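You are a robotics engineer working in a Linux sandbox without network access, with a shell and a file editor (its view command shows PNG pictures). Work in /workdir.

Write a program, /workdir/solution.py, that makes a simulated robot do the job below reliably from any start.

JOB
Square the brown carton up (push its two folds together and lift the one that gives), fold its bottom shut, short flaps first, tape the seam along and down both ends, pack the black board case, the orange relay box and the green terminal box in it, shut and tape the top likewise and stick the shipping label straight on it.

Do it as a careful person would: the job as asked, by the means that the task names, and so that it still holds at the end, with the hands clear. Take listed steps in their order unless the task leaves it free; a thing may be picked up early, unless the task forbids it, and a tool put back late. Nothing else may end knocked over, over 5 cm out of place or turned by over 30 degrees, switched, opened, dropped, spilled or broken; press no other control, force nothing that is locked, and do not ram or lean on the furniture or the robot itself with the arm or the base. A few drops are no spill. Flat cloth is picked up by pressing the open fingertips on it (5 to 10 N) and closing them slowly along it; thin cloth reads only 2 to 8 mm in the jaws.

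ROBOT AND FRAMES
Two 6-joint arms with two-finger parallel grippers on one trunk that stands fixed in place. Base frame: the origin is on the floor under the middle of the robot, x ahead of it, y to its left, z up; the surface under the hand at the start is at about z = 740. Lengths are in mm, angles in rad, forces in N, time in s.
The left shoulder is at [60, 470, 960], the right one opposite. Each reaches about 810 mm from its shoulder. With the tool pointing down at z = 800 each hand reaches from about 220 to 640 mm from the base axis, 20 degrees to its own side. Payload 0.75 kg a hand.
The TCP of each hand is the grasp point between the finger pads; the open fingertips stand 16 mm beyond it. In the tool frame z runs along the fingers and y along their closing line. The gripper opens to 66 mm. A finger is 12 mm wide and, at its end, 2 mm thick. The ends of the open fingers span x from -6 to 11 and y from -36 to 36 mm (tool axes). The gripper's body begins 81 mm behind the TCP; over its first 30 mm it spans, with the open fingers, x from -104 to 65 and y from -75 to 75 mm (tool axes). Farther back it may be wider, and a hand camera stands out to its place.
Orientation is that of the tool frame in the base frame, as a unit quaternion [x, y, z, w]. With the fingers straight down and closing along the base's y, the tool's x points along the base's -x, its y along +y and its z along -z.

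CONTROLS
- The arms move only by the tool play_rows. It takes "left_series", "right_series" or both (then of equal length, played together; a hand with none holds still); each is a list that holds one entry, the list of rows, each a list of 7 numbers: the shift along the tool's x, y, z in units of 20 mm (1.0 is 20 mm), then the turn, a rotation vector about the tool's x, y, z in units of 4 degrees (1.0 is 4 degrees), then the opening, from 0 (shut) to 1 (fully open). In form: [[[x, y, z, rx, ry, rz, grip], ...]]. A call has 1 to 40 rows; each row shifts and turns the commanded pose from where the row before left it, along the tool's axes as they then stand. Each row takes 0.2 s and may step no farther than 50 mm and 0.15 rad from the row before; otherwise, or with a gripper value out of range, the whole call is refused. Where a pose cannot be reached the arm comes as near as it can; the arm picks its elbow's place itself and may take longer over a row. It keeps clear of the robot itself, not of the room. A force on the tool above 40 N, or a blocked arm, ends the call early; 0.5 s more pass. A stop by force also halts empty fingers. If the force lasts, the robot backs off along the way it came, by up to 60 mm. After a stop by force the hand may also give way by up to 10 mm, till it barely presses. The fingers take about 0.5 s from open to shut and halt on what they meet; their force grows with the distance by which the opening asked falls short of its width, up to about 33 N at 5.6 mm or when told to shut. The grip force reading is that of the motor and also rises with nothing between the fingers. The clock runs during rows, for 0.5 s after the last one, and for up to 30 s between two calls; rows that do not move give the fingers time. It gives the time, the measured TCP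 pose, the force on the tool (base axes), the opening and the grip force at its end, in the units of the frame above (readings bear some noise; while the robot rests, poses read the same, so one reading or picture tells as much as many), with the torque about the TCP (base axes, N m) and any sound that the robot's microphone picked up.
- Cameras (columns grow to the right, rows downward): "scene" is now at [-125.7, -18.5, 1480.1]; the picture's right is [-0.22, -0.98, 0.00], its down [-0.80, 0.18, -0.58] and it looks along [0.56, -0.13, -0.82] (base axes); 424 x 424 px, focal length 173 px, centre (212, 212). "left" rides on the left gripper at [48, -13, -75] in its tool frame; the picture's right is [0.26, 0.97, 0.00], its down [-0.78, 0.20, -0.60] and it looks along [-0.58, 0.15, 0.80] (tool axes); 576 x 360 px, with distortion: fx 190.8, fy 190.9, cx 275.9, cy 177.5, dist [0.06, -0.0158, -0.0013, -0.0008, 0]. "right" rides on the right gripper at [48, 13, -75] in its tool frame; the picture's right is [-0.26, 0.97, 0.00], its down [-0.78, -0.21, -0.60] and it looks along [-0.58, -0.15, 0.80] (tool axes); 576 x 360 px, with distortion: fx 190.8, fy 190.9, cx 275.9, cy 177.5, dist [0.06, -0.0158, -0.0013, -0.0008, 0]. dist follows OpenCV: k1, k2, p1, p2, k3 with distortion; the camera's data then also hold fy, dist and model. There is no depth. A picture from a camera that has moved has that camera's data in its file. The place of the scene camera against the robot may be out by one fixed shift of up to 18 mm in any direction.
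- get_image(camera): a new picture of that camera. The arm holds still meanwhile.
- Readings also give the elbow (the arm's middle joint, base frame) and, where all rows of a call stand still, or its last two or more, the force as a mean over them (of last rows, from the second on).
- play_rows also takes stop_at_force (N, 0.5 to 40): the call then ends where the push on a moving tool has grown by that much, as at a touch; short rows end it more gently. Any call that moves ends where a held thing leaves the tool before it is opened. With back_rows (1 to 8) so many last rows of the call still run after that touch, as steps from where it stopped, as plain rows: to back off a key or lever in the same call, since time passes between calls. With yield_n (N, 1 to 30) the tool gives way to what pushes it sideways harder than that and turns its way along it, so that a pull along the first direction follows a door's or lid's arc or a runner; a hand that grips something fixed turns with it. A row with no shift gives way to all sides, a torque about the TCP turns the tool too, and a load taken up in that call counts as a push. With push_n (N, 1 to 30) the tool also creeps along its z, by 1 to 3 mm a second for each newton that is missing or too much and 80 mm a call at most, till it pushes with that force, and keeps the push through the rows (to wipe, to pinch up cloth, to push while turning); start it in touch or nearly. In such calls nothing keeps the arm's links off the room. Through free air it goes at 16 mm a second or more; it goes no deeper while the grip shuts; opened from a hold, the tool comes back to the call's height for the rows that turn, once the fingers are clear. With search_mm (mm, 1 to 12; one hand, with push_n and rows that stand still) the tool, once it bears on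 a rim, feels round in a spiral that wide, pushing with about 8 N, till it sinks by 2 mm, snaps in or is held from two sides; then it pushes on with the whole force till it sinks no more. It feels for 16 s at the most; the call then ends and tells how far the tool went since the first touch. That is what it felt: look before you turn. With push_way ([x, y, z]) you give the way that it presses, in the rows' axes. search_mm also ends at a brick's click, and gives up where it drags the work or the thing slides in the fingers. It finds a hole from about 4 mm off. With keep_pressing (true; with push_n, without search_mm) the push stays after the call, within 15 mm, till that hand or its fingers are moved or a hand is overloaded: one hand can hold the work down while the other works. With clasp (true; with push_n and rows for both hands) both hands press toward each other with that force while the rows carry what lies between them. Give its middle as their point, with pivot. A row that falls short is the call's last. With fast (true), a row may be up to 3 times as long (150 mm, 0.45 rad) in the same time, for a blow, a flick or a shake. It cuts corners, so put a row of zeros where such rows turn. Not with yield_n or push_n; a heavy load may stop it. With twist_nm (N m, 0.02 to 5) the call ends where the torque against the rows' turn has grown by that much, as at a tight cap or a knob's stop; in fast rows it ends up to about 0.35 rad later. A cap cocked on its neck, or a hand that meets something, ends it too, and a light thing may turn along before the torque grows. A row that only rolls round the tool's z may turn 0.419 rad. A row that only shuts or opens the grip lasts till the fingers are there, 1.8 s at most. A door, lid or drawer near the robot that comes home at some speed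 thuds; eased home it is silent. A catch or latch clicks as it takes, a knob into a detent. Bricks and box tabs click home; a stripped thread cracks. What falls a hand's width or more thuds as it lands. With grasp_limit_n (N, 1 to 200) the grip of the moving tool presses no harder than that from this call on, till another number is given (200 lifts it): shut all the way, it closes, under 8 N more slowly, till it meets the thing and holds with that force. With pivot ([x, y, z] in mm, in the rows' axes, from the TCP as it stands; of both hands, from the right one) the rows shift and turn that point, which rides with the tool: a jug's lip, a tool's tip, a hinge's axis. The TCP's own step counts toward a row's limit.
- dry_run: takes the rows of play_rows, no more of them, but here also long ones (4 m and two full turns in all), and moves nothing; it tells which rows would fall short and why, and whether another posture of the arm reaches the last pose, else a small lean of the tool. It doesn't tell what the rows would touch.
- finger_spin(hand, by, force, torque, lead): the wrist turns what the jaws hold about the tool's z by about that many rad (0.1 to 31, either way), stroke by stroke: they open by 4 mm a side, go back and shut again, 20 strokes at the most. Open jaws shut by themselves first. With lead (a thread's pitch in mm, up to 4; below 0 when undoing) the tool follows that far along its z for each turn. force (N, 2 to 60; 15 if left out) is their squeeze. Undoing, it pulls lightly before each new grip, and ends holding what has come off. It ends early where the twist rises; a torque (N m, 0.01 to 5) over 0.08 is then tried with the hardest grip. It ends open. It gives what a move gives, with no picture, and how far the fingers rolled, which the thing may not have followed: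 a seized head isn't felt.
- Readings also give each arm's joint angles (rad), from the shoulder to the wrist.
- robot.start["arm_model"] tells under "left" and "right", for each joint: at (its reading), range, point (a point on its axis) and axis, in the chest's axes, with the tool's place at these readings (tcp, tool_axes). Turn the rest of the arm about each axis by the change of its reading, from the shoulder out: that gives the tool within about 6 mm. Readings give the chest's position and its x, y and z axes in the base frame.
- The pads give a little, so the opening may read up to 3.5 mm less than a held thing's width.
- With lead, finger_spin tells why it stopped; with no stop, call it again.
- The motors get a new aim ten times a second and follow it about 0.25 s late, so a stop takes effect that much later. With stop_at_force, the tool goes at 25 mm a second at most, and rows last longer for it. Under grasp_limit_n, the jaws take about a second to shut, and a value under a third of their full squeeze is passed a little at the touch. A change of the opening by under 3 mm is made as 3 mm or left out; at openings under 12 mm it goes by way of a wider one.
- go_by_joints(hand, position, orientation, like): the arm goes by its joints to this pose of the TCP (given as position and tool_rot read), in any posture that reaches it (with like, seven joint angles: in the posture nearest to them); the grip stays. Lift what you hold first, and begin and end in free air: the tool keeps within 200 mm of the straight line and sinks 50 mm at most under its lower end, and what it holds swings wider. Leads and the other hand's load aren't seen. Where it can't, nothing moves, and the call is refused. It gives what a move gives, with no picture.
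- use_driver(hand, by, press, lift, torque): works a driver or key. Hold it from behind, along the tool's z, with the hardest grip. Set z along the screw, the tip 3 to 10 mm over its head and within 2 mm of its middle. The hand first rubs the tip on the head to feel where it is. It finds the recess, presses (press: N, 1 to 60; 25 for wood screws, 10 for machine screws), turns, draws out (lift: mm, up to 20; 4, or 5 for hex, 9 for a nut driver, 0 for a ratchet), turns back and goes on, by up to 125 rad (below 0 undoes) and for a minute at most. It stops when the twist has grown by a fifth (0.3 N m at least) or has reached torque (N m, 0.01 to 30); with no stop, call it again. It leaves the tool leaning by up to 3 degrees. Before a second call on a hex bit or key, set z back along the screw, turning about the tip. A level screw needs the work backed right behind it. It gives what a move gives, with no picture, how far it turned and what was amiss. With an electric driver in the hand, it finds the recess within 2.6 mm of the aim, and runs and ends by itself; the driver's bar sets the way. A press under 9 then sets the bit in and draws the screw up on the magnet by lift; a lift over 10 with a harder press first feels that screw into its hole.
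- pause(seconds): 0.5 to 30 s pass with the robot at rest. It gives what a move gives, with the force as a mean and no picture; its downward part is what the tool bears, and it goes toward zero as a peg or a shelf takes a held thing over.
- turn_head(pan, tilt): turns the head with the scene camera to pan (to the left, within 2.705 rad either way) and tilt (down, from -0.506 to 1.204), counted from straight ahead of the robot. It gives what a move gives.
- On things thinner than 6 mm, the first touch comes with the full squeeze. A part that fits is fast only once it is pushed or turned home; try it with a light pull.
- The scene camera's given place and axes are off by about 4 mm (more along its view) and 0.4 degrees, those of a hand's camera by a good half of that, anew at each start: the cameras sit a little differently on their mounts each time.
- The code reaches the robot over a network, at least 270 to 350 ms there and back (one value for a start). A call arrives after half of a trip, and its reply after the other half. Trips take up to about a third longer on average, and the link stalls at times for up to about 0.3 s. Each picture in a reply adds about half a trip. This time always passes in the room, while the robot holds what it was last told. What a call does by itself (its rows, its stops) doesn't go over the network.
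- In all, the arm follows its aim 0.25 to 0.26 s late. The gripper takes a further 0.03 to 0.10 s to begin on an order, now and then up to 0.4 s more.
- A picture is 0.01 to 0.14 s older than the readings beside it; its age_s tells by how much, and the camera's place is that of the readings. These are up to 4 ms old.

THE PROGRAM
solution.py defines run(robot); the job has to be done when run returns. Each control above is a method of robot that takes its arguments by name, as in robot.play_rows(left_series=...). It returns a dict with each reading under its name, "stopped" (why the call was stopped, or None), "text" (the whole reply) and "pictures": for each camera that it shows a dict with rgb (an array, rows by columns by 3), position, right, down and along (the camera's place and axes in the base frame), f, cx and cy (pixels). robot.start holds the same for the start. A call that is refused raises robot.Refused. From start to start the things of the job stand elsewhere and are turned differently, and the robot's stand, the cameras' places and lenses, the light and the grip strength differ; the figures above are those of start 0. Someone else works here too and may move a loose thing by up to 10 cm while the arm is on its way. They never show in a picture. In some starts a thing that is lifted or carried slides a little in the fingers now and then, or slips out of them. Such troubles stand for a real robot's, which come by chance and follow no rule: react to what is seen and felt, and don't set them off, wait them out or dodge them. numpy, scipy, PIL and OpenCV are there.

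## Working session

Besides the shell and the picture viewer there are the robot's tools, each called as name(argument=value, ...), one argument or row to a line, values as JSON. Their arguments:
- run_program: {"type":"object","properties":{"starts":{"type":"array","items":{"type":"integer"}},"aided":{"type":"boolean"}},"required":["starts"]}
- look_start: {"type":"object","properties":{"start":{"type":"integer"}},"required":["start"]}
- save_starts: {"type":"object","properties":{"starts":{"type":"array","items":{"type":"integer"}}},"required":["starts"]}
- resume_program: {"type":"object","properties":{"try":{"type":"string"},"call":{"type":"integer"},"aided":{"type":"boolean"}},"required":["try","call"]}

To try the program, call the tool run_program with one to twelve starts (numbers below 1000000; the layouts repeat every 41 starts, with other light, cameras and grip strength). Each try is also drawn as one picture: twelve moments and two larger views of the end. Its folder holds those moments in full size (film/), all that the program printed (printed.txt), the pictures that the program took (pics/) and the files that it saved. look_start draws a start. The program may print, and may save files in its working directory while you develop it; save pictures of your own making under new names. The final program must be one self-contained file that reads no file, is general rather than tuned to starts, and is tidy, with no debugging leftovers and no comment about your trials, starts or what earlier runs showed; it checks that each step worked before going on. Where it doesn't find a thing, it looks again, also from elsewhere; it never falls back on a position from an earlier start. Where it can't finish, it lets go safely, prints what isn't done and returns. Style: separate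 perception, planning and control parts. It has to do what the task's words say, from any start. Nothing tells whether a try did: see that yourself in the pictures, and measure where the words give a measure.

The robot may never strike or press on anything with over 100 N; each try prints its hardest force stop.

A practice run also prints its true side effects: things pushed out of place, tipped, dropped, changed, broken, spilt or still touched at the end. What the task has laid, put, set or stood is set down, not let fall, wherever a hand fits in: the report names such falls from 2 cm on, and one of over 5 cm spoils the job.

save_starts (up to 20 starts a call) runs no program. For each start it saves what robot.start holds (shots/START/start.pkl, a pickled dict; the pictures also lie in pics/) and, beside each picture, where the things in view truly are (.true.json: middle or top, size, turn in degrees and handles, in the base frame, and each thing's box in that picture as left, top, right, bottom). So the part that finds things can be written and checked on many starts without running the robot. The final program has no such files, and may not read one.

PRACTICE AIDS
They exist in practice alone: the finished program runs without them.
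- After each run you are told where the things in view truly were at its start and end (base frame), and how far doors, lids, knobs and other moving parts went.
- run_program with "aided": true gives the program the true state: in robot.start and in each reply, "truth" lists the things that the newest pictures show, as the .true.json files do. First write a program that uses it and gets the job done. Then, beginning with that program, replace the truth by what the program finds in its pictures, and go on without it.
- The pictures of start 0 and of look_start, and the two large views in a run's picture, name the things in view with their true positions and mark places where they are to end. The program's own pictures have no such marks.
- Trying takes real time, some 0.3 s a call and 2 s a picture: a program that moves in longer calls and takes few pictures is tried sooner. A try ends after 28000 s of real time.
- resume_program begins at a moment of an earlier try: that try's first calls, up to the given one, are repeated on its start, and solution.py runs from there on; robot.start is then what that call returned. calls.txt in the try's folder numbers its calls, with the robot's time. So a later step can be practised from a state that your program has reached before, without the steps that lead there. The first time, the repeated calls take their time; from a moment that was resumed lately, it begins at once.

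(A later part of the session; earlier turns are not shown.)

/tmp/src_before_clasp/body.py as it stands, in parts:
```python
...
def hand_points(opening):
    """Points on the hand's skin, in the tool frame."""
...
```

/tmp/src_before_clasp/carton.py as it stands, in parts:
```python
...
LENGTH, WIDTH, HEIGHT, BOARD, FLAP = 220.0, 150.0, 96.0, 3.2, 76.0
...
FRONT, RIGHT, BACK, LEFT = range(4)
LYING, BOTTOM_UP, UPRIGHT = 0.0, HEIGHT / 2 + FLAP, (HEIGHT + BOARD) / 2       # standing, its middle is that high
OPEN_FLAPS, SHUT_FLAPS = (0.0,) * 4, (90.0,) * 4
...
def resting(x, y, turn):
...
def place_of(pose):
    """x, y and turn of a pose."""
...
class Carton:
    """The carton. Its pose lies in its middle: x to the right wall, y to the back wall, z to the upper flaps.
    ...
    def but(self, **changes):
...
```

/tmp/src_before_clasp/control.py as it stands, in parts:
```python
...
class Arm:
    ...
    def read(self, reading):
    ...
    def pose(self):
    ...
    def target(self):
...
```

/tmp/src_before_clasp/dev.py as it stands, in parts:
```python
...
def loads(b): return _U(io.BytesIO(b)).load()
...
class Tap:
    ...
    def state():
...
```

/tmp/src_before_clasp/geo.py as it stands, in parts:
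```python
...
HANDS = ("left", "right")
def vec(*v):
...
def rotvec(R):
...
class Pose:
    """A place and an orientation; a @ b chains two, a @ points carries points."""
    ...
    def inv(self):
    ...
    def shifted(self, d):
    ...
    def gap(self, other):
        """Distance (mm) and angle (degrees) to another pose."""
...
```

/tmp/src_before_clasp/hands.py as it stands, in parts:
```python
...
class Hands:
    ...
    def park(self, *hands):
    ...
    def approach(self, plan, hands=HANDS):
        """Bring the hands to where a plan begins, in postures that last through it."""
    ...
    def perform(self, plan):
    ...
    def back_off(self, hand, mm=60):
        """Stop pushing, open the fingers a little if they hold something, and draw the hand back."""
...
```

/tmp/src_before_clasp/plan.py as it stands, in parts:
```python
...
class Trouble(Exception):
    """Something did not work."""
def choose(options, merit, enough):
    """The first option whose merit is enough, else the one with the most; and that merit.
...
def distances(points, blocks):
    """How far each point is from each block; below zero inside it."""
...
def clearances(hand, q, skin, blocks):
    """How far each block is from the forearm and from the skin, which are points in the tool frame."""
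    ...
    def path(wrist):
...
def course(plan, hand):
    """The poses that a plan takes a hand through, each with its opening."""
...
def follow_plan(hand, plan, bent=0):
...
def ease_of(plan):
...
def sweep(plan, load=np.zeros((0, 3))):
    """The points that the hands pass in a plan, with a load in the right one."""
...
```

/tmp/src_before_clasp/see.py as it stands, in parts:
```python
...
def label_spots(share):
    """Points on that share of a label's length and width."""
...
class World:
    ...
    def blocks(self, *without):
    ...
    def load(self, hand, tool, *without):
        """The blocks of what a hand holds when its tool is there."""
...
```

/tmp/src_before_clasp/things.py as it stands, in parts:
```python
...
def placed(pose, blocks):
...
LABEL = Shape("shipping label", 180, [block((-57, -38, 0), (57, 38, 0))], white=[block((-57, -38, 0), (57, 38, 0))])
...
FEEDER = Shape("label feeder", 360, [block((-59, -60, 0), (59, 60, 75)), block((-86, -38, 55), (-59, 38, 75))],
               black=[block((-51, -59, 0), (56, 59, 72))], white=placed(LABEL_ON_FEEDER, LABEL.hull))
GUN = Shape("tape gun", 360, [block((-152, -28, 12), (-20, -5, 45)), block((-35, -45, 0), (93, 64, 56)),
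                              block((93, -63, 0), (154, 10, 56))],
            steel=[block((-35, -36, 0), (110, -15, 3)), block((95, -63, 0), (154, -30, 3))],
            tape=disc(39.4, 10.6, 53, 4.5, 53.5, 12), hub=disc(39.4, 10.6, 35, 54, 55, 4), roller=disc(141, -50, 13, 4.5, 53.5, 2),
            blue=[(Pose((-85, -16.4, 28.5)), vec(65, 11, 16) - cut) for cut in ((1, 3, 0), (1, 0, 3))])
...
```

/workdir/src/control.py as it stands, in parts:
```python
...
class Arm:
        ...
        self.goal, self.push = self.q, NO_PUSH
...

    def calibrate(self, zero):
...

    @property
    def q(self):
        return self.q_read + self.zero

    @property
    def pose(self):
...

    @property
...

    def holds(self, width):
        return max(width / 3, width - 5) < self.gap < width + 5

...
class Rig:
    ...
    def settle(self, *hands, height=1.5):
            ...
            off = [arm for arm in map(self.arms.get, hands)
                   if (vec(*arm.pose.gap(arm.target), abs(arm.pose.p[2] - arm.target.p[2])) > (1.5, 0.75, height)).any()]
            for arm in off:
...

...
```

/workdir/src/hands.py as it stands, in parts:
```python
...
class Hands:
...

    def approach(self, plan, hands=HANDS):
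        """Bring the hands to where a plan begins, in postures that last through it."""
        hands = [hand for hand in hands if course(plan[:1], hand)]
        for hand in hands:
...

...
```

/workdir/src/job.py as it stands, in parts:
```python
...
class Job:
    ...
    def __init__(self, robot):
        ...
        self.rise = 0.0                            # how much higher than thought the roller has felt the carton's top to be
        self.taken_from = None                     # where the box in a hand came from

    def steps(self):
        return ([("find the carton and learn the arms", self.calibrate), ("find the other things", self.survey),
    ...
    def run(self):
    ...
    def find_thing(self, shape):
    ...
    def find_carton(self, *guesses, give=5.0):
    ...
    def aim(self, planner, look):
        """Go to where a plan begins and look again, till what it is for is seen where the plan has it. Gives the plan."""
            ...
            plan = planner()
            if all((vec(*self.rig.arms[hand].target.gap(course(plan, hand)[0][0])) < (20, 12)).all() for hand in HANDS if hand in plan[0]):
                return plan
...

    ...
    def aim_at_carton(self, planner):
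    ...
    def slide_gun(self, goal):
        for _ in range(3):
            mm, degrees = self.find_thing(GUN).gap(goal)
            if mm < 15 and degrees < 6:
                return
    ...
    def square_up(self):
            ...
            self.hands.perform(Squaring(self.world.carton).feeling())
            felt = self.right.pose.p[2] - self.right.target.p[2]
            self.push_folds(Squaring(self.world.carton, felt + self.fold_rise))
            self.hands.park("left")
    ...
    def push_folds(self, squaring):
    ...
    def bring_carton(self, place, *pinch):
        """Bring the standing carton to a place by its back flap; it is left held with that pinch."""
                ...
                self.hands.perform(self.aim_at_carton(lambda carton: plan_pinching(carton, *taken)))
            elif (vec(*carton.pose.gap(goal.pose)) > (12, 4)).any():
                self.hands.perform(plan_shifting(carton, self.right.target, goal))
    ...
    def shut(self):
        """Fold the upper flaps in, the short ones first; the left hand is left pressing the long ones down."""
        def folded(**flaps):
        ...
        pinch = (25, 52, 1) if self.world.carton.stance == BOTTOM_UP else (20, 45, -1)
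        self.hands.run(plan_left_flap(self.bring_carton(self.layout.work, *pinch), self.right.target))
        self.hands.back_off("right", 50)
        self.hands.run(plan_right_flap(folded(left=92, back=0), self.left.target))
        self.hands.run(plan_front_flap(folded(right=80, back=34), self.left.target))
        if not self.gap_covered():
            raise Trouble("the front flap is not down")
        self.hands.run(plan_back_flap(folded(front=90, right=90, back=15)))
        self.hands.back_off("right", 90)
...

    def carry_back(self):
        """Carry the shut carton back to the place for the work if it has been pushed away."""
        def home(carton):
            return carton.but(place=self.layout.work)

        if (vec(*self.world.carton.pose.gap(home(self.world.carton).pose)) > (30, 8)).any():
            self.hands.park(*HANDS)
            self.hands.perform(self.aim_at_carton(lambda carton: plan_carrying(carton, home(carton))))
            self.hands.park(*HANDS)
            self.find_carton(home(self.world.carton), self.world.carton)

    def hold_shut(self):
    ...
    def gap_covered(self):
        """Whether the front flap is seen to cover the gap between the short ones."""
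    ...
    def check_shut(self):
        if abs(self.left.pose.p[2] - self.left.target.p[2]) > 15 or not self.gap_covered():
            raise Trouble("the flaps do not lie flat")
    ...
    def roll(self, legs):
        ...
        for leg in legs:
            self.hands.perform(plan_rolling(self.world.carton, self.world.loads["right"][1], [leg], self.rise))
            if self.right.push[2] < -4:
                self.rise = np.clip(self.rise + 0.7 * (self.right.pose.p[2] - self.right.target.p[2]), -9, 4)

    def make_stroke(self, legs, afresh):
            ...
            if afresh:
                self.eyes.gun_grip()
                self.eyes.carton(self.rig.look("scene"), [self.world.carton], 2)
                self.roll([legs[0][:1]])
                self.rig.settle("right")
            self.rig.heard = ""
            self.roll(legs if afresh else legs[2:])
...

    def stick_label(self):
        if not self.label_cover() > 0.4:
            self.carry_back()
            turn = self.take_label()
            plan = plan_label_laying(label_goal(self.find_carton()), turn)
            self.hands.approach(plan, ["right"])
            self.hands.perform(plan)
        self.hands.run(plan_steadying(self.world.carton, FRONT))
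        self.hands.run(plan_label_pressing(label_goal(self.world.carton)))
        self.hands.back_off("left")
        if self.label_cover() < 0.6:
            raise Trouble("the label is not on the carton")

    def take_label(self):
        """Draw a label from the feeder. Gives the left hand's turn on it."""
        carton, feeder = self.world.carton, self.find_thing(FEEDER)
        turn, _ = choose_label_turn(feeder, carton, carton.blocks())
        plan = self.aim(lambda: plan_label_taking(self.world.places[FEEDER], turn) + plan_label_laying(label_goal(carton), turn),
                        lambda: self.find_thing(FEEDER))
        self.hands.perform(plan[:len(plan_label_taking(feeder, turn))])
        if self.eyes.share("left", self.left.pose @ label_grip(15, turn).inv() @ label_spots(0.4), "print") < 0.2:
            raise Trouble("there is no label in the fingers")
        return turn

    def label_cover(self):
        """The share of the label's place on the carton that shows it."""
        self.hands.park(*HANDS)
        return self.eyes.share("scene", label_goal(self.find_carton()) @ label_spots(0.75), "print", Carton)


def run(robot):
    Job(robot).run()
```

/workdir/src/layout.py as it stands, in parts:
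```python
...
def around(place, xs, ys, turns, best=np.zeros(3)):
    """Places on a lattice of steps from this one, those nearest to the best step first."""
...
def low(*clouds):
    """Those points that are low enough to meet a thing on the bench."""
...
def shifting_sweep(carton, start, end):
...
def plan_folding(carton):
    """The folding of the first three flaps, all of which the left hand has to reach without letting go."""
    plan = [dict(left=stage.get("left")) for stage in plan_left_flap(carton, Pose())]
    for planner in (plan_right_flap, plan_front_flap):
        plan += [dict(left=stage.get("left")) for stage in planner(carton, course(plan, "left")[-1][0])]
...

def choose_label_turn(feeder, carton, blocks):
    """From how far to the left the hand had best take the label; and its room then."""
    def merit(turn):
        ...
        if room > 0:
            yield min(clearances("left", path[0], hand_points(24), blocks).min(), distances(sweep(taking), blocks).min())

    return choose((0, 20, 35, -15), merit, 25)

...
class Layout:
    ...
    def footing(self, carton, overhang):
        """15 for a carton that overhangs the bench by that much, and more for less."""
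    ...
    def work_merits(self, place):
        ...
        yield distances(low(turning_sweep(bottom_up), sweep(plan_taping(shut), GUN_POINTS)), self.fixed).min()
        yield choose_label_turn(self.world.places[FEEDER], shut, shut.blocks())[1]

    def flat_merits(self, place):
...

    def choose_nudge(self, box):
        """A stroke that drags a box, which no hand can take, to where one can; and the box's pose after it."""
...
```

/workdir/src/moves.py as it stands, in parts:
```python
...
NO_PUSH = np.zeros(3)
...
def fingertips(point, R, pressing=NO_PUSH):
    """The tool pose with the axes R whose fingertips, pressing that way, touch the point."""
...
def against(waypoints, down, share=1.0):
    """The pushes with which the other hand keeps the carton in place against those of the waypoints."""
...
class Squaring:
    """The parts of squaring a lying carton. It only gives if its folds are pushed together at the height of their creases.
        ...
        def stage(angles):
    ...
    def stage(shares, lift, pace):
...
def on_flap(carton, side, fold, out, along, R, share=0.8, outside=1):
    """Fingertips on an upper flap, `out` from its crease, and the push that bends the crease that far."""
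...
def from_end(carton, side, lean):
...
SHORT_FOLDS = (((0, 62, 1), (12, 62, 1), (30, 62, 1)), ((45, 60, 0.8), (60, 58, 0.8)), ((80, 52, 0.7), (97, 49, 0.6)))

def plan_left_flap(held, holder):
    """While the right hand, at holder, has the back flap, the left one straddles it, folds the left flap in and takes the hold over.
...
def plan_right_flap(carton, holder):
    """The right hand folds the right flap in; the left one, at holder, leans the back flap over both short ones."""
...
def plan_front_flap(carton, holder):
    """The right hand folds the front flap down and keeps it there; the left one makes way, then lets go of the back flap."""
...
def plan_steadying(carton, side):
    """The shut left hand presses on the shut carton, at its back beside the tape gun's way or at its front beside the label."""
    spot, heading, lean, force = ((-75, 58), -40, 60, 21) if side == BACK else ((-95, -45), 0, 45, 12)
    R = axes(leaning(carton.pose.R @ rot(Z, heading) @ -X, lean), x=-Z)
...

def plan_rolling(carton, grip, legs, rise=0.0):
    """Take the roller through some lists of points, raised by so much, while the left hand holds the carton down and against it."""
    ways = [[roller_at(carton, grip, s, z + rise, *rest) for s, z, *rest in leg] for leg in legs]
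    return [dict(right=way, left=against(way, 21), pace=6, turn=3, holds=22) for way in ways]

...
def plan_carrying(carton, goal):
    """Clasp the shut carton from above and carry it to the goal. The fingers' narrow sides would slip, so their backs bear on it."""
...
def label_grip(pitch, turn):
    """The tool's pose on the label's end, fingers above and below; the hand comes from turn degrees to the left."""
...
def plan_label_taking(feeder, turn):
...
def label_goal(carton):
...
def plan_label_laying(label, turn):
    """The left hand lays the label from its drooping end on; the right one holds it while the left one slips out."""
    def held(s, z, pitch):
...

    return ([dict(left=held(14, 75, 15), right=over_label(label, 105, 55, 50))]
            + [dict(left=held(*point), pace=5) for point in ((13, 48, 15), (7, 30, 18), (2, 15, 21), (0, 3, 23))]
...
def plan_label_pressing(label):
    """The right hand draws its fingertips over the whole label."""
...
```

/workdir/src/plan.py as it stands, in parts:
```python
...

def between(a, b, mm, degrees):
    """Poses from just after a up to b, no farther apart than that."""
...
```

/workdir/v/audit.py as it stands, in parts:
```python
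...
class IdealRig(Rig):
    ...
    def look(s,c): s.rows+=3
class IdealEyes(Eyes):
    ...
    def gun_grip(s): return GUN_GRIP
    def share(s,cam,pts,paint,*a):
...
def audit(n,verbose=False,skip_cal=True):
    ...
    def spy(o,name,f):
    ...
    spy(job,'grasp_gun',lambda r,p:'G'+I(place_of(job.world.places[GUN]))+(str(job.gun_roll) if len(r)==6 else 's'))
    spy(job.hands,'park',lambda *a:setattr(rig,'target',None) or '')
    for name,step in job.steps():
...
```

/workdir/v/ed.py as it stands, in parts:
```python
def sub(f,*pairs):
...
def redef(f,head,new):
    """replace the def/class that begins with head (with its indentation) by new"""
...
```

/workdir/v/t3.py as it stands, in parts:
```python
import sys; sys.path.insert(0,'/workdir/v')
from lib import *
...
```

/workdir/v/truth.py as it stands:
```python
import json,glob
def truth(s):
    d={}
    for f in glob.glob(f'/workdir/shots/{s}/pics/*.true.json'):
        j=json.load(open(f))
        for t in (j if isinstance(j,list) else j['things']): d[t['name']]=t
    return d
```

```bash
cd /workdir && cp -r src /tmp/src_076 && cat > /tmp/e1.py <<'EOF'
import sys; sys.path.insert(0,'/workdir/v')
from ed import *
redef('moves','def plan_left_flap(','''
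def pulled_square(held):
    """The standing carton once its back flap has been drawn sideways and out; else the left flap would jam."""
    place = place_of(held.pose @ Pose(-WIDTH / 2 * np.cos(np.radians(held.angle)) * X))
    return held.but(place=place, angle=90, upper=(0, 0, -7 if held.stance == UPRIGHT else min(held.upper[BACK], 0), 0))


def plan_straddling(held, holder):
    """The right hand, at holder on the back flap, pulls the carton square; the left one pinches that flap to feel where it is."""
    carton = pulled_square(held)
    before, flap = (state.flap(BACK, state.upper[BACK]) for state in (held, carton))
    tool = fingertips(flap @ vec(-70, FLAP - 15, 0), from_end(carton, LEFT, 48))
    return [dict(left=(tool.shifted(35 * Z), 34)), dict(right=(flap @ before.inv() @ holder, -4 * Z), pace=4, turn=3),
            dict(left=tool, pace=8), dict(left=0, rest=2, holds=BOARD)]


def plan_left_flap(carton, miss=0.0):
    """The left hand, astride the back flap, which it has felt to be miss farther back, folds the left flap in and takes the hold over.

    It pushes close to the back wall, as a push farther from it would shear a carton with an open bottom."""
    def at(fold, out, share):
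        return on_flap(carton, LEFT, fold, out, (WIDTH + BOARD) / 2 + miss, from_end(carton, LEFT, 48), share)

    ready, ways = at(-24, 62, 0)[0], [[at(*fold) for fold in folds] for folds in SHORT_FOLDS]
    above = ready.shifted(42 * Z)
    return ([dict(left=40 if carton.stance == UPRIGHT else 27, rest=1),
             dict(left=[above.shifted(55 * carton.pose.R[:, 0]), above, ready], pace=10)]
            + [dict(left=way, right=against(way, 4), pace=8, within=20) for way in ways]
            + [dict(left=at(88.5, 51, 0.35), pace=8), dict(left=0, rest=2, holds=BOARD), dict(right=(30, NO_PUSH), rest=1)])
''')
sub('moves','((-75, 58), -40, 60, 21) if side == BACK else ((-95, -45), 0, 45, 12)','((-62, 56), -40, 60, 26) if side == BACK else ((-95, -45), 0, 45, 20)',
 'def plan_rolling(carton, grip, legs, rise=0.0):','def plan_rolling(carton, grip, legs, rise=0.0, down=22):',
 'left=against(way, 21), pace=6, turn=3','left=against(way, down), pace=6, turn=3',
 'return ([dict(left=held(14, 75, 15), right','return ([dict(left=(held(14, 75, 15), 0), right')
sub('layout','''    plan = [dict(left=stage.get("left")) for stage in plan_left_flap(carton, Pose())]
''','''    plan = [dict(left=stage.get("left")) for stage in plan_straddling(carton, Pose()) + plan_left_flap(carton)]
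''',
'''        yield choose_label_turn(self.world.places[FEEDER], shut, shut.blocks())[1]
''','',
'def choose_label_turn(feeder, carton, blocks):','def choose_label_turn(feeder, carton):',
'''            yield min(clearances("left", path[0], hand_points(24), blocks).min(), distances(sweep(taking), blocks).min())

    return choose((0, 20, 35, -15), merit, 25)''','''            yield clearances("left", path[0], hand_points(24), carton.blocks()).min()
            yield distances(sweep(taking), carton.blocks()).min()

    return choose((0, 20, 35, -15, 50), merit, 25)''')
sub('layout','''    def choose_nudge(self, box):''','''    def choose_label_place(self, carton):
        """A place for the shut carton at which the left hand can take the label and lay it: where it is, if that will do."""
        others = self.world.blocks(Carton) + self.fixed

        def merit(place):
            goal = carton.but(place=place)
            label = label_goal(goal)
            yield self.footing(goal, 35)
            yield choose_label_turn(self.world.places[FEEDER], goal)[1] + 5 * (place is carton.place)
            yield 200 * ease_of(plan_steadying(goal, FRONT) + plan_label_pressing(label))
            if place is not carton.place:
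                yield 200 * ease_of(plan_carrying(carton, goal))
                yield distances(low(sweep(plan_carrying(carton, goal)), shifting_sweep(carton, carton.place, place)), others).min()

        return choose([carton.place, *around(self.work, (-20, 60, 5), (-90, 60, 6), (-10, 20, 4))], merit, 15)[0]

    def choose_nudge(self, box):''')
sub('job','''        self.hands.run(plan_left_flap(self.bring_carton(self.layout.work, *pinch), self.right.target))
        self.hands.back_off("right", 50)
        self.hands.run(plan_right_flap(folded(left=92, back=0), self.left.target))
        self.hands.run(plan_front_flap(folded(right=80, back=34), self.left.target))
        if not self.gap_covered():
            raise Trouble("the front flap is not down")
''','''        self.fold_left_flap(self.bring_carton(self.layout.work, *pinch))
        self.hands.run(plan_right_flap(folded(left=92, back=0), self.left.target))
        self.fold_front_flap(folded(right=80, back=34))
''',
'''    def carry_back(self):
        """Carry the shut carton back to the place for the work if it has been pushed away."""
        def home(carton):
            return carton.but(place=self.layout.work)

        if (vec(*self.world.carton.pose.gap(home(self.world.carton).pose)) > (30, 8)).any():
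            self.hands.park(*HANDS)
            self.hands.perform(self.aim_at_carton(lambda carton: plan_carrying(carton, home(carton))))
            self.hands.park(*HANDS)
            self.find_carton(home(self.world.carton), self.world.carton)
''','''    def fold_left_flap(self, held):
        carton, plan = pulled_square(held), plan_straddling(held, self.right.target)
        self.hands.approach(plan + plan_left_flap(carton), ["left"])
        self.hands.perform(plan[1:])
        self.hands.perform(plan_left_flap(carton, self.left.miss @ carton.pose.R[:, 1]))
        self.hands.back_off("right", 50)

    def fold_front_flap(self, carton):
        """If the flap meets the edge of a short one, the hands are pushed apart; pushing on would wedge a finger."""
        plan = plan_front_flap(carton, self.left.target)
        self.hands.approach(plan)
        self.hands.perform(plan[1:3])
        if carton.stance == BOTTOM_UP and (self.left.miss - self.right.miss) @ carton.pose.R[:, 1] > 3:
            raise Trouble("the front flap jams")
        self.hands.perform(plan[3:])
        if not self.gap_covered():
            raise Trouble("the front flap is not down")

    def carry(self, place):
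        """Carry the shut carton to a place."""
        self.hands.park(*HANDS)
        self.hands.perform(self.aim_at_carton(lambda carton: plan_carrying(carton, carton.but(place=place))))
        self.hands.park(*HANDS)
        self.find_carton(self.world.carton.but(place=place), self.world.carton)

    def carry_back(self):
        """Carry the shut carton back to the place for the work if it has been pushed away."""
        if not near(self.world.carton.pose, self.world.carton.but(place=self.layout.work).pose, 30, 8):
            self.carry(self.layout.work)
''',
'if abs(self.left.pose.p[2] - self.left.target.p[2]) > 15','if abs(self.left.miss[2]) > 15',
'felt = self.right.pose.p[2] - self.right.target.p[2]\n            self.push_folds(Squaring(self.world.carton, felt + self.fold_rise))',
'self.push_folds(Squaring(self.world.carton, self.right.miss[2] + self.fold_rise))',
'''[leg], self.rise))''','''[leg], self.rise, -self.left.push[2]))''',
'0.7 * (self.right.pose.p[2] - self.right.target.p[2])','0.7 * self.right.miss[2]',
'''                self.eyes.gun_grip()
                self.eyes.carton(self.rig.look("scene"), [self.world.carton], 2)
''','''                self.eyes.gun_grip()
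                carton = self.world.carton
                if not (self.eyes.carton(self.rig.look("scene"), [carton], 2) and near(self.world.carton.pose, carton.pose, 25, 8)):
                    raise Trouble("the carton has slipped away")
''',
'''            if all((vec(*self.rig.arms[hand].target.gap(course(plan, hand)[0][0])) < (20, 12)).all() for hand in HANDS if hand in plan[0]):''',
'''            if all(near(self.rig.arms[hand].target, course(plan, hand)[0][0], 20, 12) for hand in HANDS if hand in plan[0]):''',
'''            mm, degrees = self.find_thing(GUN).gap(goal)
            if mm < 15 and degrees < 6:''','''            if near(self.find_thing(GUN), goal, 15, 6):''',
'elif (vec(*carton.pose.gap(goal.pose)) > (12, 4)).any():','elif not near(carton.pose, goal.pose, 12, 4):',
'''        self.taken_from = None                     # where the box in a hand came from
''','''        self.taken_from = None                     # where the box in a hand came from
        self.label_turn = None                     # the left hand's turn on the label, once it has gone for it
''')
redef('job','    def stick_label(','''
    def stick_label(self):
        if not self.label_cover() > 0.4:
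            if not self.holds_label():
                self.take_label()
            self.world.loads["left"] = LABEL, label_grip(15, self.label_turn)
            self.hands.perform(self.aim_at_carton(lambda carton: plan_label_laying(label_goal(carton), self.label_turn)))
            del self.world.loads["left"]
        self.hands.run(plan_steadying(self.world.carton, FRONT))
        self.hands.run(plan_label_pressing(label_goal(self.world.carton)))
        self.hands.back_off("left")
        if self.label_cover() < 0.6:
            raise Trouble("the label is not on the carton")
''')
redef('job','    def take_label(','''
    def take_label(self):
        """Make room for the left hand at the feeder, and draw the label from it."""
        feeder, place = self.find_thing(FEEDER), self.layout.choose_label_place(self.world.carton)
        if place is not self.world.carton.place:
            self.carry(place)
        carton = self.world.carton
        self.label_turn = turn = choose_label_turn(feeder, carton)[0]
        plan = self.aim(lambda: plan_label_taking(self.world.places[FEEDER], turn) + plan_label_laying(label_goal(carton), turn),
                        lambda: self.find_thing(FEEDER))
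        self.hands.perform(plan[:len(plan_label_taking(feeder, turn))])
        if not self.holds_label():
            raise Trouble("there is no label in the fingers")

    def holds_label(self):
        return self.left.opening == 0 and self.label_turn is not None and not self.eyes.share(
            "left", self.left.pose @ label_grip(15, self.label_turn).inv() @ label_spots(0.4), "print") < 0.2
''')
sub('control','''    def holds(self, width):''','''    @property
    def miss(self):
        return self.pose.p - self.target.p

    def holds(self, width):''',
'abs(arm.pose.p[2] - arm.target.p[2])','abs(arm.miss[2])')
sub('plan','''def between(a, b, mm, degrees):''','''def near(a, b, mm, degrees):
    return (vec(*a.gap(b)) < (mm, degrees)).all()


def between(a, b, mm, degrees):''')
EOF
python3 /tmp/e1.py && grep -n "\bnear\b" src/*.py | grep -v '"""' | grep -v "#" | cut -c1-170; cat src/body.py; sed -n 1,60p src/see.py
```

```text
src/dev.py:117:        if name=='bench': return 'near %.0f left %.0f leaflet %s'%(W.map.near,W.map.left,I_(W.map.leaflet[0].p))
src/geo.py:125:def solve_arm(hand, pose, near=None):
src/geo.py:138:    near = vec(0, 0, 0, 0, 1, 0) if near is None else near
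src/geo.py:142:        q[[3, 5]] = near[[3, 5]] + wrap(q[[3, 5]] - near[[3, 5]], 2 * np.pi)
src/geo.py:144:    return min(options, key=lambda q: np.abs(q - near)[3:].sum())
src/job.py:127:            if all(near(self.rig.arms[hand].target, course(plan, hand)[0][0], 20, 12) for hand in HANDS if hand in plan[0]):
src/job.py:219:            if near(self.find_thing(GUN), goal, 15, 6):
src/job.py:310:            elif not near(carton.pose, goal.pose, 12, 4):
src/job.py:363:        if not near(self.world.carton.pose, self.world.carton.but(place=self.layout.work).pose, 30, 8):
src/job.py:421:                if not (self.eyes.carton(self.rig.look("scene"), [carton], 2) and near(self.world.carton.pose, carton.pose, 25, 8)):
src/plan.py:44:def near(a, b, mm, degrees):
src/plan.py:99:    near = [(clearances(hand, q, skin, blocks) - 3, tool_pose(hand, q).p) for q in (start, end)]
src/plan.py:104:            need = np.minimum(*(least + 0.1 * np.linalg.norm(tool_pose(hand, q).p - p) for least, p in near))
src/see.py:137:        self.near, self.left = np.percentile(top[:, 0], 0.5) - 5, max(top[:, 1].max() + 5, things[:, 1].max() - 10)
src/see.py:141:        return np.minimum(points[:, 0] - self.near, self.left - points[:, 1])
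# ---------------------------------------------------------------- models: the robot's body
OPEN = 66.0                                    # the gripper's widest opening
FINGER_POINTS = np.vstack([lattice((-back, fore, 2), (0, thick, 2), (z, z, 1)) for z, back, fore, thick in
                           ((16, 4, 8, 2), (-4, 11, 15, 8), (-24, 18, 22, 14), (-45, 25, 30, 20), (-68, 25, 28, 24))])
PALM_POINTS = np.vstack([lattice((-20, 20, 2), (-75, 75, 7), (-81, -105, 2)),        # the fingers' rail
                         lattice((45, 68, 2), (-28, 28, 3), (-72, -95, 2)),          # the camera
                         lattice((-104, -40, 3), (-25, 25, 2), (-90, -150, 3)),      # the bracket behind
                         lattice((-32, 32, 2), (-32, 32, 2), (-130, -220, 4))])      # the wrist
HAND_BLOCKS = [block((-20, -75, -105), (68, 75, -78)), block((-104, -32, -225), (32, 32, -90))]
CAMERA = {hand: Pose((48, 13 * s, -75), axes(vec(-0.58, -0.15 * s, 0.8), x=vec(-0.26 * s, 0.97, 0)))
          for hand, s in SENSE.items()}


def hand_points(opening):
    """Points on the hand's skin, in the tool frame."""
    finger = FINGER_POINTS + opening / 2 * Y
    return np.vstack([PALM_POINTS, finger, finger * vec(1, -1, 1)])


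def finger_blocks(tool, opening):
    return [(tool @ Pose((2, side * (opening / 2 + thick / 2), z)), vec(wide, thick / 2 + 1, long)) for side in (-1, 1)
            for z, long, wide, thick in ((6, 11, 12, 8), (-17, 12, 19, 16), (-55, 26, 27, 28))]


def arm_blocks(hand, q, opening):
    """Blocks that hold a whole arm."""
    elbow, wrist, tool = arm_chain(hand, q)
    blocks = finger_blocks(tool, opening) + [(tool @ pose, half) for pose, half in HAND_BLOCKS]
    for a, b in ((SHOULDER[hand], elbow), (elbow, wrist)):
        blocks.append((Pose((a + b) / 2, axes(b - a, x=vec(0.6, 0.7, 0.1))), vec(38, 38, np.linalg.norm(b - a) / 2 + 20)))
    return blocks
# ---------------------------------------------------------------- perception: the things on the bench
ZERO_SPREAD = np.radians(vec(2, 2, 2, 4, 3, 3))
MOUNT_SPREAD = vec(2.3, 2.3, 4, 0.25, 0.25, 0.25)
HEAD_SPREAD = vec(11, 11, 12, 0.4, 0.4, 0.4)
WHOLE_BENCH = vec(485, -180), vec(235, 570)    # its middle and half its size
BENCH_PARTS = [(vec(485, y), vec(235, 150)) for y in (240, -40, -320, -600)]
NEARBY = vec(130, 130)


def small_pose(x):
    return Pose(x[:3], from_rotvec(np.radians(x[3:])))


def agreement(counts, least=20):
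    """The share of an outline that the views bear out."""
    agree, in_view = counts.sum(0)
    return agree / max(in_view, least)


def calibrate(views, carton):
    """From views of the flat carton: each camera's joint zeros and mount, the carton, and how well each view agrees."""
    def parts(p):
        return {"left": (p[3:9], small_pose(p[9:15])), "right": (p[15:21], small_pose(p[21:27])), "scene": (None, small_pose(p[27:]))}

    def cameras(p):
        found = parts(p)
        return [view.calibrated(*found[view.camera]) for view in views]

    spread = np.r_[15, 15, 3, ZERO_SPREAD, MOUNT_SPREAD, ZERO_SPREAD, MOUNT_SPREAD, HEAD_SPREAD]
    p, counts = fit_outline(views, lambda p: carton.but(place=p[:3]).painted(), np.r_[carton.place, np.zeros(30)], spread,
                            (36, 28, 20, 14, 10, 6, 4, 3), cameras)
    for view, pose in zip(views, cameras(p)):
        view.pose = pose
    return parts(p), carton.but(place=p[:3]), counts[:, 0] / np.maximum(counts[:, 1], 30)


def white_balance(views, flat):
    """The gains with which one camera shows the bench round the flat carton in its known colour."""
    ring = np.vstack([lattice((-130, 280, 20), (-155, 155, 2), (0, 0, 1)), lattice((-140, 290, 2), (-130, 130, 14), (0, 0, 1))])
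    rgb, seen = (np.concatenate(part) for part in zip(*(view.colours(resting(*flat.place) @ ring) for view in views)))
    return PAINTS["bench"][0] / np.median(rgb[seen & (rgb[:, 2] > rgb[:, 0])], axis=0)


def other_way_round(flat):
    return flat.but(place=np.r_[(resting(*flat.place) @ (WIDTH * X))[:2], wrap(flat.place[2] + 180)])


def slot_darkness(views, flat):
    """How much darker than the card the views are where the flat carton's slots ought to be."""
    slot = lattice((WIDTH - LENGTH / 2, 0, 1), (60, 115, 12), (12, 0, 1))
    slots, ratios = np.vstack([slot, slot * vec(1, -1, 1)]), [1.0]
    for view in views:
        rgb, seen = zip(*(view.colours(resting(*flat.place) @ (slots + offset * X)) for offset in (-16, 16, -3, -1, 1, 3)))
        value = np.mean(rgb, axis=2)
        ratios += list((value[2:].min(0) / (value[:2].min(0) + 1))[seen[0] & seen[1]])
    return 1 - np.median(ratios)


def search_carton(view, carton, middle, spread, turns):
    place, likeness = search(view, lambda *p: carton.but(place=p).painted(), carton.pose.p[2], middle, spread, turns)
```

```bash
cd /workdir && cat > /tmp/e2.py <<'EOF'
import sys,re; sys.path.insert(0,'/workdir/v')
from ed import *
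redef('plan','def near(','')
sub('job','near(self.rig.arms[hand].target, course','self.rig.arms[hand].target.near(course',
'near(self.find_thing(GUN), goal,','self.find_thing(GUN).near(goal,','near(carton.pose, goal.pose, 12','carton.pose.near(goal.pose, 12',
'near(self.world.carton.pose, self.world.carton.but','self.world.carton.pose.near(self.world.carton.but',
'near(self.world.carton.pose, carton.pose,','self.world.carton.pose.near(carton.pose,',
'plan + plan_left_flap(carton), ["left"])','plan + plan_left_flap(carton))',
'''            if not self.holds_label():
                self.take_label()
''','''            if self.label_turn is None:
                self.label_turn = self.take_label()
''','''            del self.world.loads["left"]
        self.hands.run(plan_steadying(self.world.carton, FRONT))''','''            del self.world.loads["left"]
            self.label_turn = None
        self.hands.run(plan_steadying(self.world.carton, FRONT))''',
"on the label, once it has gone for it","on the label while it holds that")
redef('job','    def holds_label(','')
redef('job','    def take_label(','''
    def take_label(self):
        """Make room for the left hand at the feeder, and draw the label from it. Gives the hand's turn on it."""
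        feeder, place = self.find_thing(FEEDER), self.layout.choose_label_place(self.world.carton)
        if place is not self.world.carton.place:
            self.carry(place)
        carton = self.world.carton
        turn, _ = choose_label_turn(feeder, carton)
        plan = self.aim(lambda: plan_label_taking(self.world.places[FEEDER], turn) + plan_label_laying(label_goal(carton), turn),
                        lambda: self.find_thing(FEEDER))
        self.hands.perform(plan[:len(plan_label_taking(feeder, turn))])
        if self.eyes.share("left", self.left.pose @ label_grip(15, turn).inv() @ label_spots(0.4), "print") < 0.2:
            raise Trouble("there is no label in the fingers")
        return turn
''')
sub('hands','def approach(self, plan, hands=HANDS):','def approach(self, plan):','for hand in hands if course(plan[:1], hand)]','for hand in HANDS if course(plan[:1], hand)]')
EOF
python3 /tmp/e2.py; sed -n 1,100p src/geo.py; sed -n 95,163p src/see.py; grep -n "approach(" src/*.py | cut -c1-140
```

```text
# ---------------------------------------------------------------- geometry
X, Y, Z = np.eye(3)
HANDS = ("left", "right")


def vec(*v):
    return np.array(v, float)


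def unit(v):
    v = np.asarray(v, float)
    return v / np.linalg.norm(v)


def rot(axis, degrees):
    return Rotation.from_rotvec(unit(axis) * np.radians(degrees)).as_matrix()


def rotvec(R):
    return Rotation.from_matrix(R).as_rotvec()


def from_rotvec(v):
    return Rotation.from_rotvec(v).as_matrix()


def axes(z, x=None, y=None):
    """Right-handed axes with the given z, and x (or y) as near as can be to the one given."""
    z = unit(z)
    if x is not None:
        x = unit(x - z * (x @ z))
        y = np.cross(z, x)
    else:
        y = unit(y - z * (y @ z))
        x = np.cross(y, z)
    return np.column_stack([x, y, z])


class Pose:
    """A place and an orientation; a @ b chains two, a @ points carries points."""

    def __init__(self, p=(0, 0, 0), R=np.eye(3)):
        self.p, self.R = np.array(p, float), np.array(R, float)

    def __matmul__(self, other):
        if isinstance(other, Pose):
            return Pose(self.p + self.R @ other.p, self.R @ other.R)
        return np.asarray(other, float) @ self.R.T + self.p

    def inv(self):
        return Pose(-self.R.T @ self.p, self.R.T)

    def shifted(self, d):
        return Pose(self.p + d, self.R)

    def backed(self, mm):
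        return Pose(self.p - mm * self.R[:, 2], self.R)

    def turned(self, R, about):
        return Pose(about + R @ (self.p - about), R @ self.R)

    def toward(self, other, t):
        return Pose(self.p + t * (other.p - self.p), self.R @ from_rotvec(t * rotvec(self.R.T @ other.R)))

    def gap(self, other):
        """Distance (mm) and angle (degrees) to another pose."""
        return np.linalg.norm(other.p - self.p), np.degrees(np.linalg.norm(rotvec(self.R.T @ other.R)))


def wrap(degrees, period=360):
    return (degrees + period / 2) % period - period / 2


# ---------------------------------------------------------------- arm kinematics
SHOULDER = {"left": vec(60, 470, 960), "right": vec(60, -470, 960)}
SENSE = {"left": -1, "right": 1}
ELBOW_OFFSET, UPPER_ARM, FOREARM, HAND_LENGTH = 59.55, 300.0, 300.0, 199.7
JOINT_LOW = vec(-3.054, -1.815, 0.035, -3.054, -1.833, -3.054)
JOINT_HIGH = vec(3.054, 1.222, 3.107, 3.054, 2.199, 3.054)


def _rz(a):
    c, s = np.cos(a), np.sin(a)
    return np.array([[c, -s, 0], [s, c, 0], [0, 0, 1]])


def _ry(a):
    c, s = np.cos(a), np.sin(a)
    return np.array([[c, 0, s], [0, 1, 0], [-s, 0, c]])


def arm_chain(hand, q):
    """Elbow, wrist and tool pose at the six joint angles q."""
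    s = SENSE[hand]
    R = _rz(s * q[0]) @ _ry(q[1])
    elbow = SHOULDER[hand] + R @ vec(ELBOW_OFFSET, 0, UPPER_ARM)
    R = R @ _ry(q[2])
    wrist = elbow + FOREARM * R[:, 2]
    R = R @ _rz(s * q[3]) @ _ry(q[4]) @ _rz(s * q[5])
    return elbow, wrist, Pose(wrist + HAND_LENGTH * R[:, 2], R)


def share_of(view, points, paint):
    """The share of those points in sight that show a paint; NaN if few are in sight."""
    rgb, seen = view.colours(points, 12 if paint == "black" else 35)
    red, green, blue = rgb[seen].T
    shows = {"tape": blue < 0.36 * red, "lit tape": (blue < 0.3 * red) & (red > 125),
             "lit card": (blue > 0.42 * red) & (blue < 0.7 * red) & (red > 115), "print": (blue > 0.75 * red) & (red > 80),
             "orange": green < 0.6 * red, "green": green > 1.3 * red, "black": (blue > 0.7 * red) & (red < 70)}[paint]
    return shows.mean() if seen.sum() > len(points) / 4 else np.nan


def tape_spots(carton):
    """Points that the tape has to cover: on the seam, on the left end and on the right end."""
    down = lattice((LENGTH / 2 + BOARD, 0, 1), (-8, 8, 3), (-42, -14, 6))
    return [carton.top @ points for points in (lattice((-100, 100, 21), (-8, 8, 3), (0, 0, 1)), down * vec(-1, 1, 1), down)]


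def label_spots(share):
    """Points on that share of a label's length and width."""
    return LABEL.size * share * lattice((-0.5, 0.5, 9), (-0.5, 0.5, 7), (0, 0, 1))


class BenchMap:
    """The bench top as a view shows it round the things on it, given as points, and the leaflet that stands at its back."""
    LOW, HIGH, CELL = vec(100, -1000), vec(900, 550), 5.0

    def __init__(self, view, things):
        rgb, places = view.from_above(BENCH, self.LOW, self.HIGH, self.CELL)
        value = rgb.sum(2) + 1
        tint = (rgb[..., 2] - rgb[..., 0]) / value
        covered = rays_hit([(pose, half + 14) for pose, half in view.hidden], view.pose.p, places.reshape(-1, 3)).reshape(tint.shape)
        x, y = places[..., 0], places[..., 1]
        middle = ~covered & (np.abs(x - 450) < 130) & (np.abs(y + 250) < 420) & (tint > 0.03)
        bare = (np.abs(tint - np.median(tint[middle])) < 0.042) & (value > 0.5 * np.median(value[middle]))
        other = cv2.morphologyEx(np.uint8(~bare & ~covered), cv2.MORPH_OPEN, np.ones((9, 15))) > 0
        back = other & (x > 520) & (y > -480) & (y < 60)
        foot = x[back].min() if back.any() else self.HIGH[0]
        side = y[back & (x < foot + 70)].max() if back.any() else 0
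        self.leaflet = Pose((foot, side - 230, BENCH), rot(Y, 27)) @ Pose((100, 0, 120)), vec(100, 230, 180)
        _, patches = cv2.connectedComponents(cv2.morphologyEx(np.uint8(bare & ~covered), cv2.MORPH_OPEN, np.ones((5, 5))))
        top = places[np.isin(patches, patches[middle & (patches > 0)])]
        self.near, self.left = np.percentile(top[:, 0], 0.5) - 5, max(top[:, 1].max() + 5, things[:, 1].max() - 10)

    def free(self, points):
        """How far each point lies within the bench's near and left edges."""
        return np.minimum(points[:, 0] - self.near, self.left - points[:, 1])


class World:
    """What is known of the bench: the carton, the things that rest on it and the things in the hands."""

    def __init__(self):
        self.carton, self.map = None, None
        self.places = {}                       # a shape's pose
        self.loads = {}                        # for a hand: a shape and the tool's pose on it

    def blocks(self, *without):
        blocks = [] if self.carton is None or Carton in without else self.carton.blocks()
        return blocks + [item for shape, pose in self.places.items() if shape not in without for item in placed(pose, shape.hull)]

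    def box(self, name):
        """The shape in which a box lies on the bench; None if it is not known to lie there."""
        return next((box for box in BOXES[name] if box in self.places), None)

    def load(self, hand, tool, *without):
        """The blocks of what a hand holds when its tool is there."""
        shape, grip = self.loads.get(hand, (None, None))
        return [] if shape is None or shape in without else placed(tool @ grip.inv(), shape.hull)
src/hands.py:32:    def approach(self, plan):
src/hands.py:50:        self.approach(plan)
src/job.py:124:            self.hands.approach(plan)
src/job.py:178:        self.hands.approach(plan)
src/job.py:252:            self.hands.approach(plan)
src/job.py:338:        self.hands.approach(plan + plan_left_flap(carton))
src/job.py:346:        self.hands.approach(plan)
```

```bash
cd /workdir && python3 - <<'EOF'
import sys; sys.path.insert(0,'/workdir/v')
from ed import *
sub('geo','''np.degrees(np.linalg.norm(rotvec(self.R.T @ other.R)))
''','''np.degrees(np.linalg.norm(rotvec(self.R.T @ other.R)))

    def near(self, other, mm, degrees):
        return (vec(*self.gap(other)) < (mm, degrees)).all()
''')
s=open('v/audit.py').read()
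s=s.replace("    spy(job.hands,'park'","    spy(job,'carry',lambda r,p:'C'+I(p)); spy(job,'take_label',lambda r:'T%d/%.0f'%(r,choose_label_turn(job.world.places[FEEDER],job.world.carton)[1]))\n    spy(job.hands,'park'")
open('v/audit.py','w').write(s)
EOF
./mk && time v/aud 3 8 13 25 38 12 27 0 4 5 6 7 10 11
```

```text
08:45:55 2809 lines
3 (346 -207 -80) 1284s cpu24 flat(360 -210 -68) work(345 -190 -71) Dlr g:L(540 150 180) Gs T35/21 | stick on/stand left=-3 stick on/label left=-4
8 (483 -268 -84) 1379s cpu16 flat(405 -190 -68) work(395 -170 -65) pack(405 -255 -110) Dr b:L(440 70 90) g:R(360 30 180) Dlr g:L(360 110 120) Gs T35/14 | square up/q3 left=3 stick on/label left=-4
13 (464 -186 -88) 1364s cpu13 flat(405 -190 -68) work(395 -170 -65) pack(395 -255 -110) Dlr g:R(480 30 90) o:L(500 110 -30) Gs C(395 -200 -65) T35/20 | stick on/label left=-4
25 (474 -302 -66) 1404s cpu20 flat(405 -190 -68) work(395 -170 -65) pack(405 -255 -110) Dr Gs g:R(620 -150 -120) o:L(400 90 0) Nb:r(485 21 70) b:R(365 -35 -25) g:R(350 -35 155) Gs C(415 -230 -45) T50/6 | stick on/label left=-4 stick on/q3 left=-2
38 (530 -212 -116) 1358s cpu18 flat(405 -190 -68) work(385 -180 -65) Dlr Gs o:L(500 30 120) Ng:l(594 142 92) g:L(350 -35 135) Gs C(385 -180 -55) T50/16 | stick on/label left=-4
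12 (473 -225 -75) 1308s cpu13 flat(405 -190 -68) work(395 -170 -65) pack(395 -255 -110) Dr Gs o:L(380 110 150) g:L(420 190 -120) Gs T35/30 | stick on/label left=-4
27 (584 -263 -95) 1334s cpu15 flat(405 -210 -64) work(395 -190 -59) pack(395 -255 -110) Dr o:R(460 50 -150) Dlr g:L(380 70 -120) Dr Gs T35/43 | stick on/label left=-4
0 (450 -180 -90) 1334s cpu13 flat(435 -190 -72) work(425 -160 -65) pack(435 -255 -110) Dlr Gs o:L(420 110 30) b:L(395 -35 135) o:L(395 -35 -25) g:L(380 -35 155) Gs C(445 -160 -55) T35/37 | square up/q3 left=2 tapetom/q3 left=1 stick on/label left=-4
4 (496 -122 -99) 1321s cpu13 flat(405 -190 -68) work(385 -170 -65) Dlr o:L(300 170 -90) Dlr Gs T0/47 | square up/q3 left=1 stick on/label left=-3
5 (473 -55 -125) 1320s cpu11 flat(405 -130 -72) work(385 -170 -65) Dlr Gs Dlr o:L(360 150 150) Gs T0/47 | stick on/label left=-3
6 (437 -142 -65) 1249s cpu10 flat(405 -130 -72) work(385 -170 -65) Gs o:L(300 150 30) Gs T0/47 | stick on/label left=-3
7 (400 -83 -77) 1256s cpu12 flat(405 -130 -72) work(385 -170 -65) Dlr Gs T0/47 | stick on/label left=-3
10 (428 -145 -91) 1258s cpu10 flat(405 -170 -72) work(385 -170 -65) Dlr Gs T0/46 | stick on/label left=-3
11 (427 -75 -76) 1280s cpu12 flat(405 -170 -72) work(385 -170 -65) Dr Gs o:L(320 150 180) Gs T0/33 | stand up/ease right=2 stick on/label left=-3
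real	1m59.263s
user	3m20.247s
sys	0m0.185s
```

```bash
cd /workdir && cat > /tmp/l1.py <<'EOF'
import sys; sys.path.insert(0,'/workdir/v')
from lib import *
LAY=pickle.load(open('/workdir/v/layouts.pkl','rb'))
print([(n,tuple(np.round(LAY[n][1]['label feeder']).astype(int).tolist())) for n in range(40) if n in LAY and LAY[n][1]['label feeder'][1]<-330] if isinstance(LAY,dict) else type(LAY))
for n in (25,8):
  f=resting(*LAY[n][1]['label feeder']); print(n,place_of(f))
  for turn in (0,20,35,50,65):
    print(' turn',turn,'taking ease %.2f'%follow_plan('left',plan_label_taking(f,turn))[1])
  for place in ((395,-170,-65),(415,-230,-45),(395,-200,-65),(395,-230,-65),(395,-260,-65),(395,-290,-65),(395,-260,-80),(395,-260,-50),(395,-300,-50),(375,-260,-65),(375,-170,-65)):
    c=Carton(vec(*place),UPRIGHT,90,SHUT_FLAPS); o=[]
    for turn in (20,35,50):
        taking=plan_label_taking(f,turn); path,room=follow_plan('left',taking+plan_label_laying(label_goal(c),turn))
        o.append('%d: e%.0f c%.0f s%.0f'%(turn,200*room,clearances('left',path[0],hand_points(24),c.blocks()).min(),distances(sweep(taking),c.blocks()).min()))
    c0=Carton(vec(395,-170,-65),UPRIGHT,90,SHUT_FLAPS)
    print('  ',place,' | '.join(o),'steady %.0f carry %.0f'%(200*ease_of(plan_steadying(c,FRONT)+plan_label_pressing(label_goal(c))),200*ease_of(plan_carrying(c0,c))),'fixed %.0f'%distances(low(sweep(plan_carrying(c0,c)),shifting_sweep(c0,c0.place,c.place)),placed(f,FEEDER.hull)).min())
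EOF
python3 /tmp/l1.py
```

```text
[]
25 [627. -13.  17.]
 turn 0 taking ease -1.00
 turn 20 taking ease -0.02
 turn 35 taking ease 0.13
 turn 50 taking ease 0.18
 turn 65 taking ease 0.17
   (395, -170, -65) 20: e-4 c-1 s-2 | 35: e26 c-1 s-1 | 50: e-11 c13 s-1 steady 21 carry 60 fixed 109
   (415, -230, -45) 20: e-4 c-0 s-2 | 35: e26 c11 s1 | 50: e6 c58 s26 steady 38 carry 45 fixed 109
   (395, -200, -65) 20: e-4 c-1 s-2 | 35: e20 c-0 s-1 | 50: e-45 c40 s2 steady 36 carry 60 fixed 109
   (395, -230, -65) 20: e-4 c-0 s-2 | 35: e-5 c21 s-1 | 50: e-42 c67 s31 steady 54 carry 60 fixed 109
   (395, -260, -65) 20: e-4 c2 s-2 | 35: e-10 c48 s20 | 50: e-39 c94 s59 steady 56 carry 42 fixed 109
   (395, -290, -65) 20: e-4 c27 s12 | 35: e-103 c75 s49 | 50: e-1 c122 s88 steady 23 carry 0 fixed 109
   (395, -260, -80) 20: e-4 c12 s-1 | 35: e-25 c59 s33 | 50: e-46 c107 s71 steady 61 carry 29 fixed 109
   (395, -260, -50) 20: e-4 c8 s2 | 35: e18 c38 s12 | 50: e-28 c85 s49 steady 23 carry 30 fixed 109
   (395, -300, -50) 20: e-4 c37 s23 | 35: e-76 c78 s52 | 50: e-21 c125 s89 steady -200 carry -1 fixed 109
   (375, -260, -65) 20: e-4 c2 s-0 | 35: e-2 c40 s16 | 50: e-34 c88 s54 steady 62 carry 50 fixed 109
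   (375, -170, -65) 20: e-4 c-1 s-2 | 35: e26 c-1 s-1 | 50: e2 c5 s-2 steady 18 carry 59 fixed 109
8 [603.   3.   3.]
 turn 0 taking ease 0.08
 turn 20 taking ease 0.25
 turn 35 taking ease 0.30
 turn 50 taking ease 0.29
 turn 65 taking ease 0.23
   (395, -170, -65) 20: e50 c5 s-2 | 35: e38 c51 s14 | 50: e-6 c93 s50 steady 21 carry 60 fixed 90
   (415, -230, -45) 20: e20 c50 s26 | 35: e38 c95 s63 | 50: e6 c139 s102 steady 38 carry 45 fixed 90
   (395, -200, -65) 20: e50 c32 s2 | 35: e20 c78 s41 | 50: e-6 c119 s77 steady 36 carry 60 fixed 90
   (395, -230, -65) 20: e35 c59 s29 | 35: e-5 c105 s68 | 50: e-6 c146 s102 steady 54 carry 60 fixed 90
   (395, -260, -65) 20: e12 c86 s57 | 35: e-24 c133 s96 | 50: e-6 c173 s129 steady 56 carry 42 fixed 90
   (395, -290, -65) 20: e-71 c113 s86 | 35: e-19 c160 s125 | 50: e-6 c200 s157 steady 23 carry 0 fixed 90
   (395, -260, -80) 20: e-3 c92 s72 | 35: e-34 c141 s111 | 50: e-6 c170 s131 steady 61 carry 29 fixed 90
   (395, -260, -50) 20: e17 c71 s53 | 35: e18 c119 s91 | 50: e-6 c165 s130 steady 23 carry 30 fixed 90
   (395, -300, -50) 20: e-3 c110 s93 | 35: e-69 c158 s130 | 50: e-6 c204 s169 steady -200 carry -1 fixed 90
   (375, -260, -65) 20: e23 c77 s55 | 35: e-19 c124 s92 | 50: e-6 c169 s131 steady 62 carry 50 fixed 90
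   (375, -170, -65) 20: e50 c1 s-2 | 35: e48 c43 s5 | 50: e2 c84 s42 steady 18 carry 59 fixed 90
```

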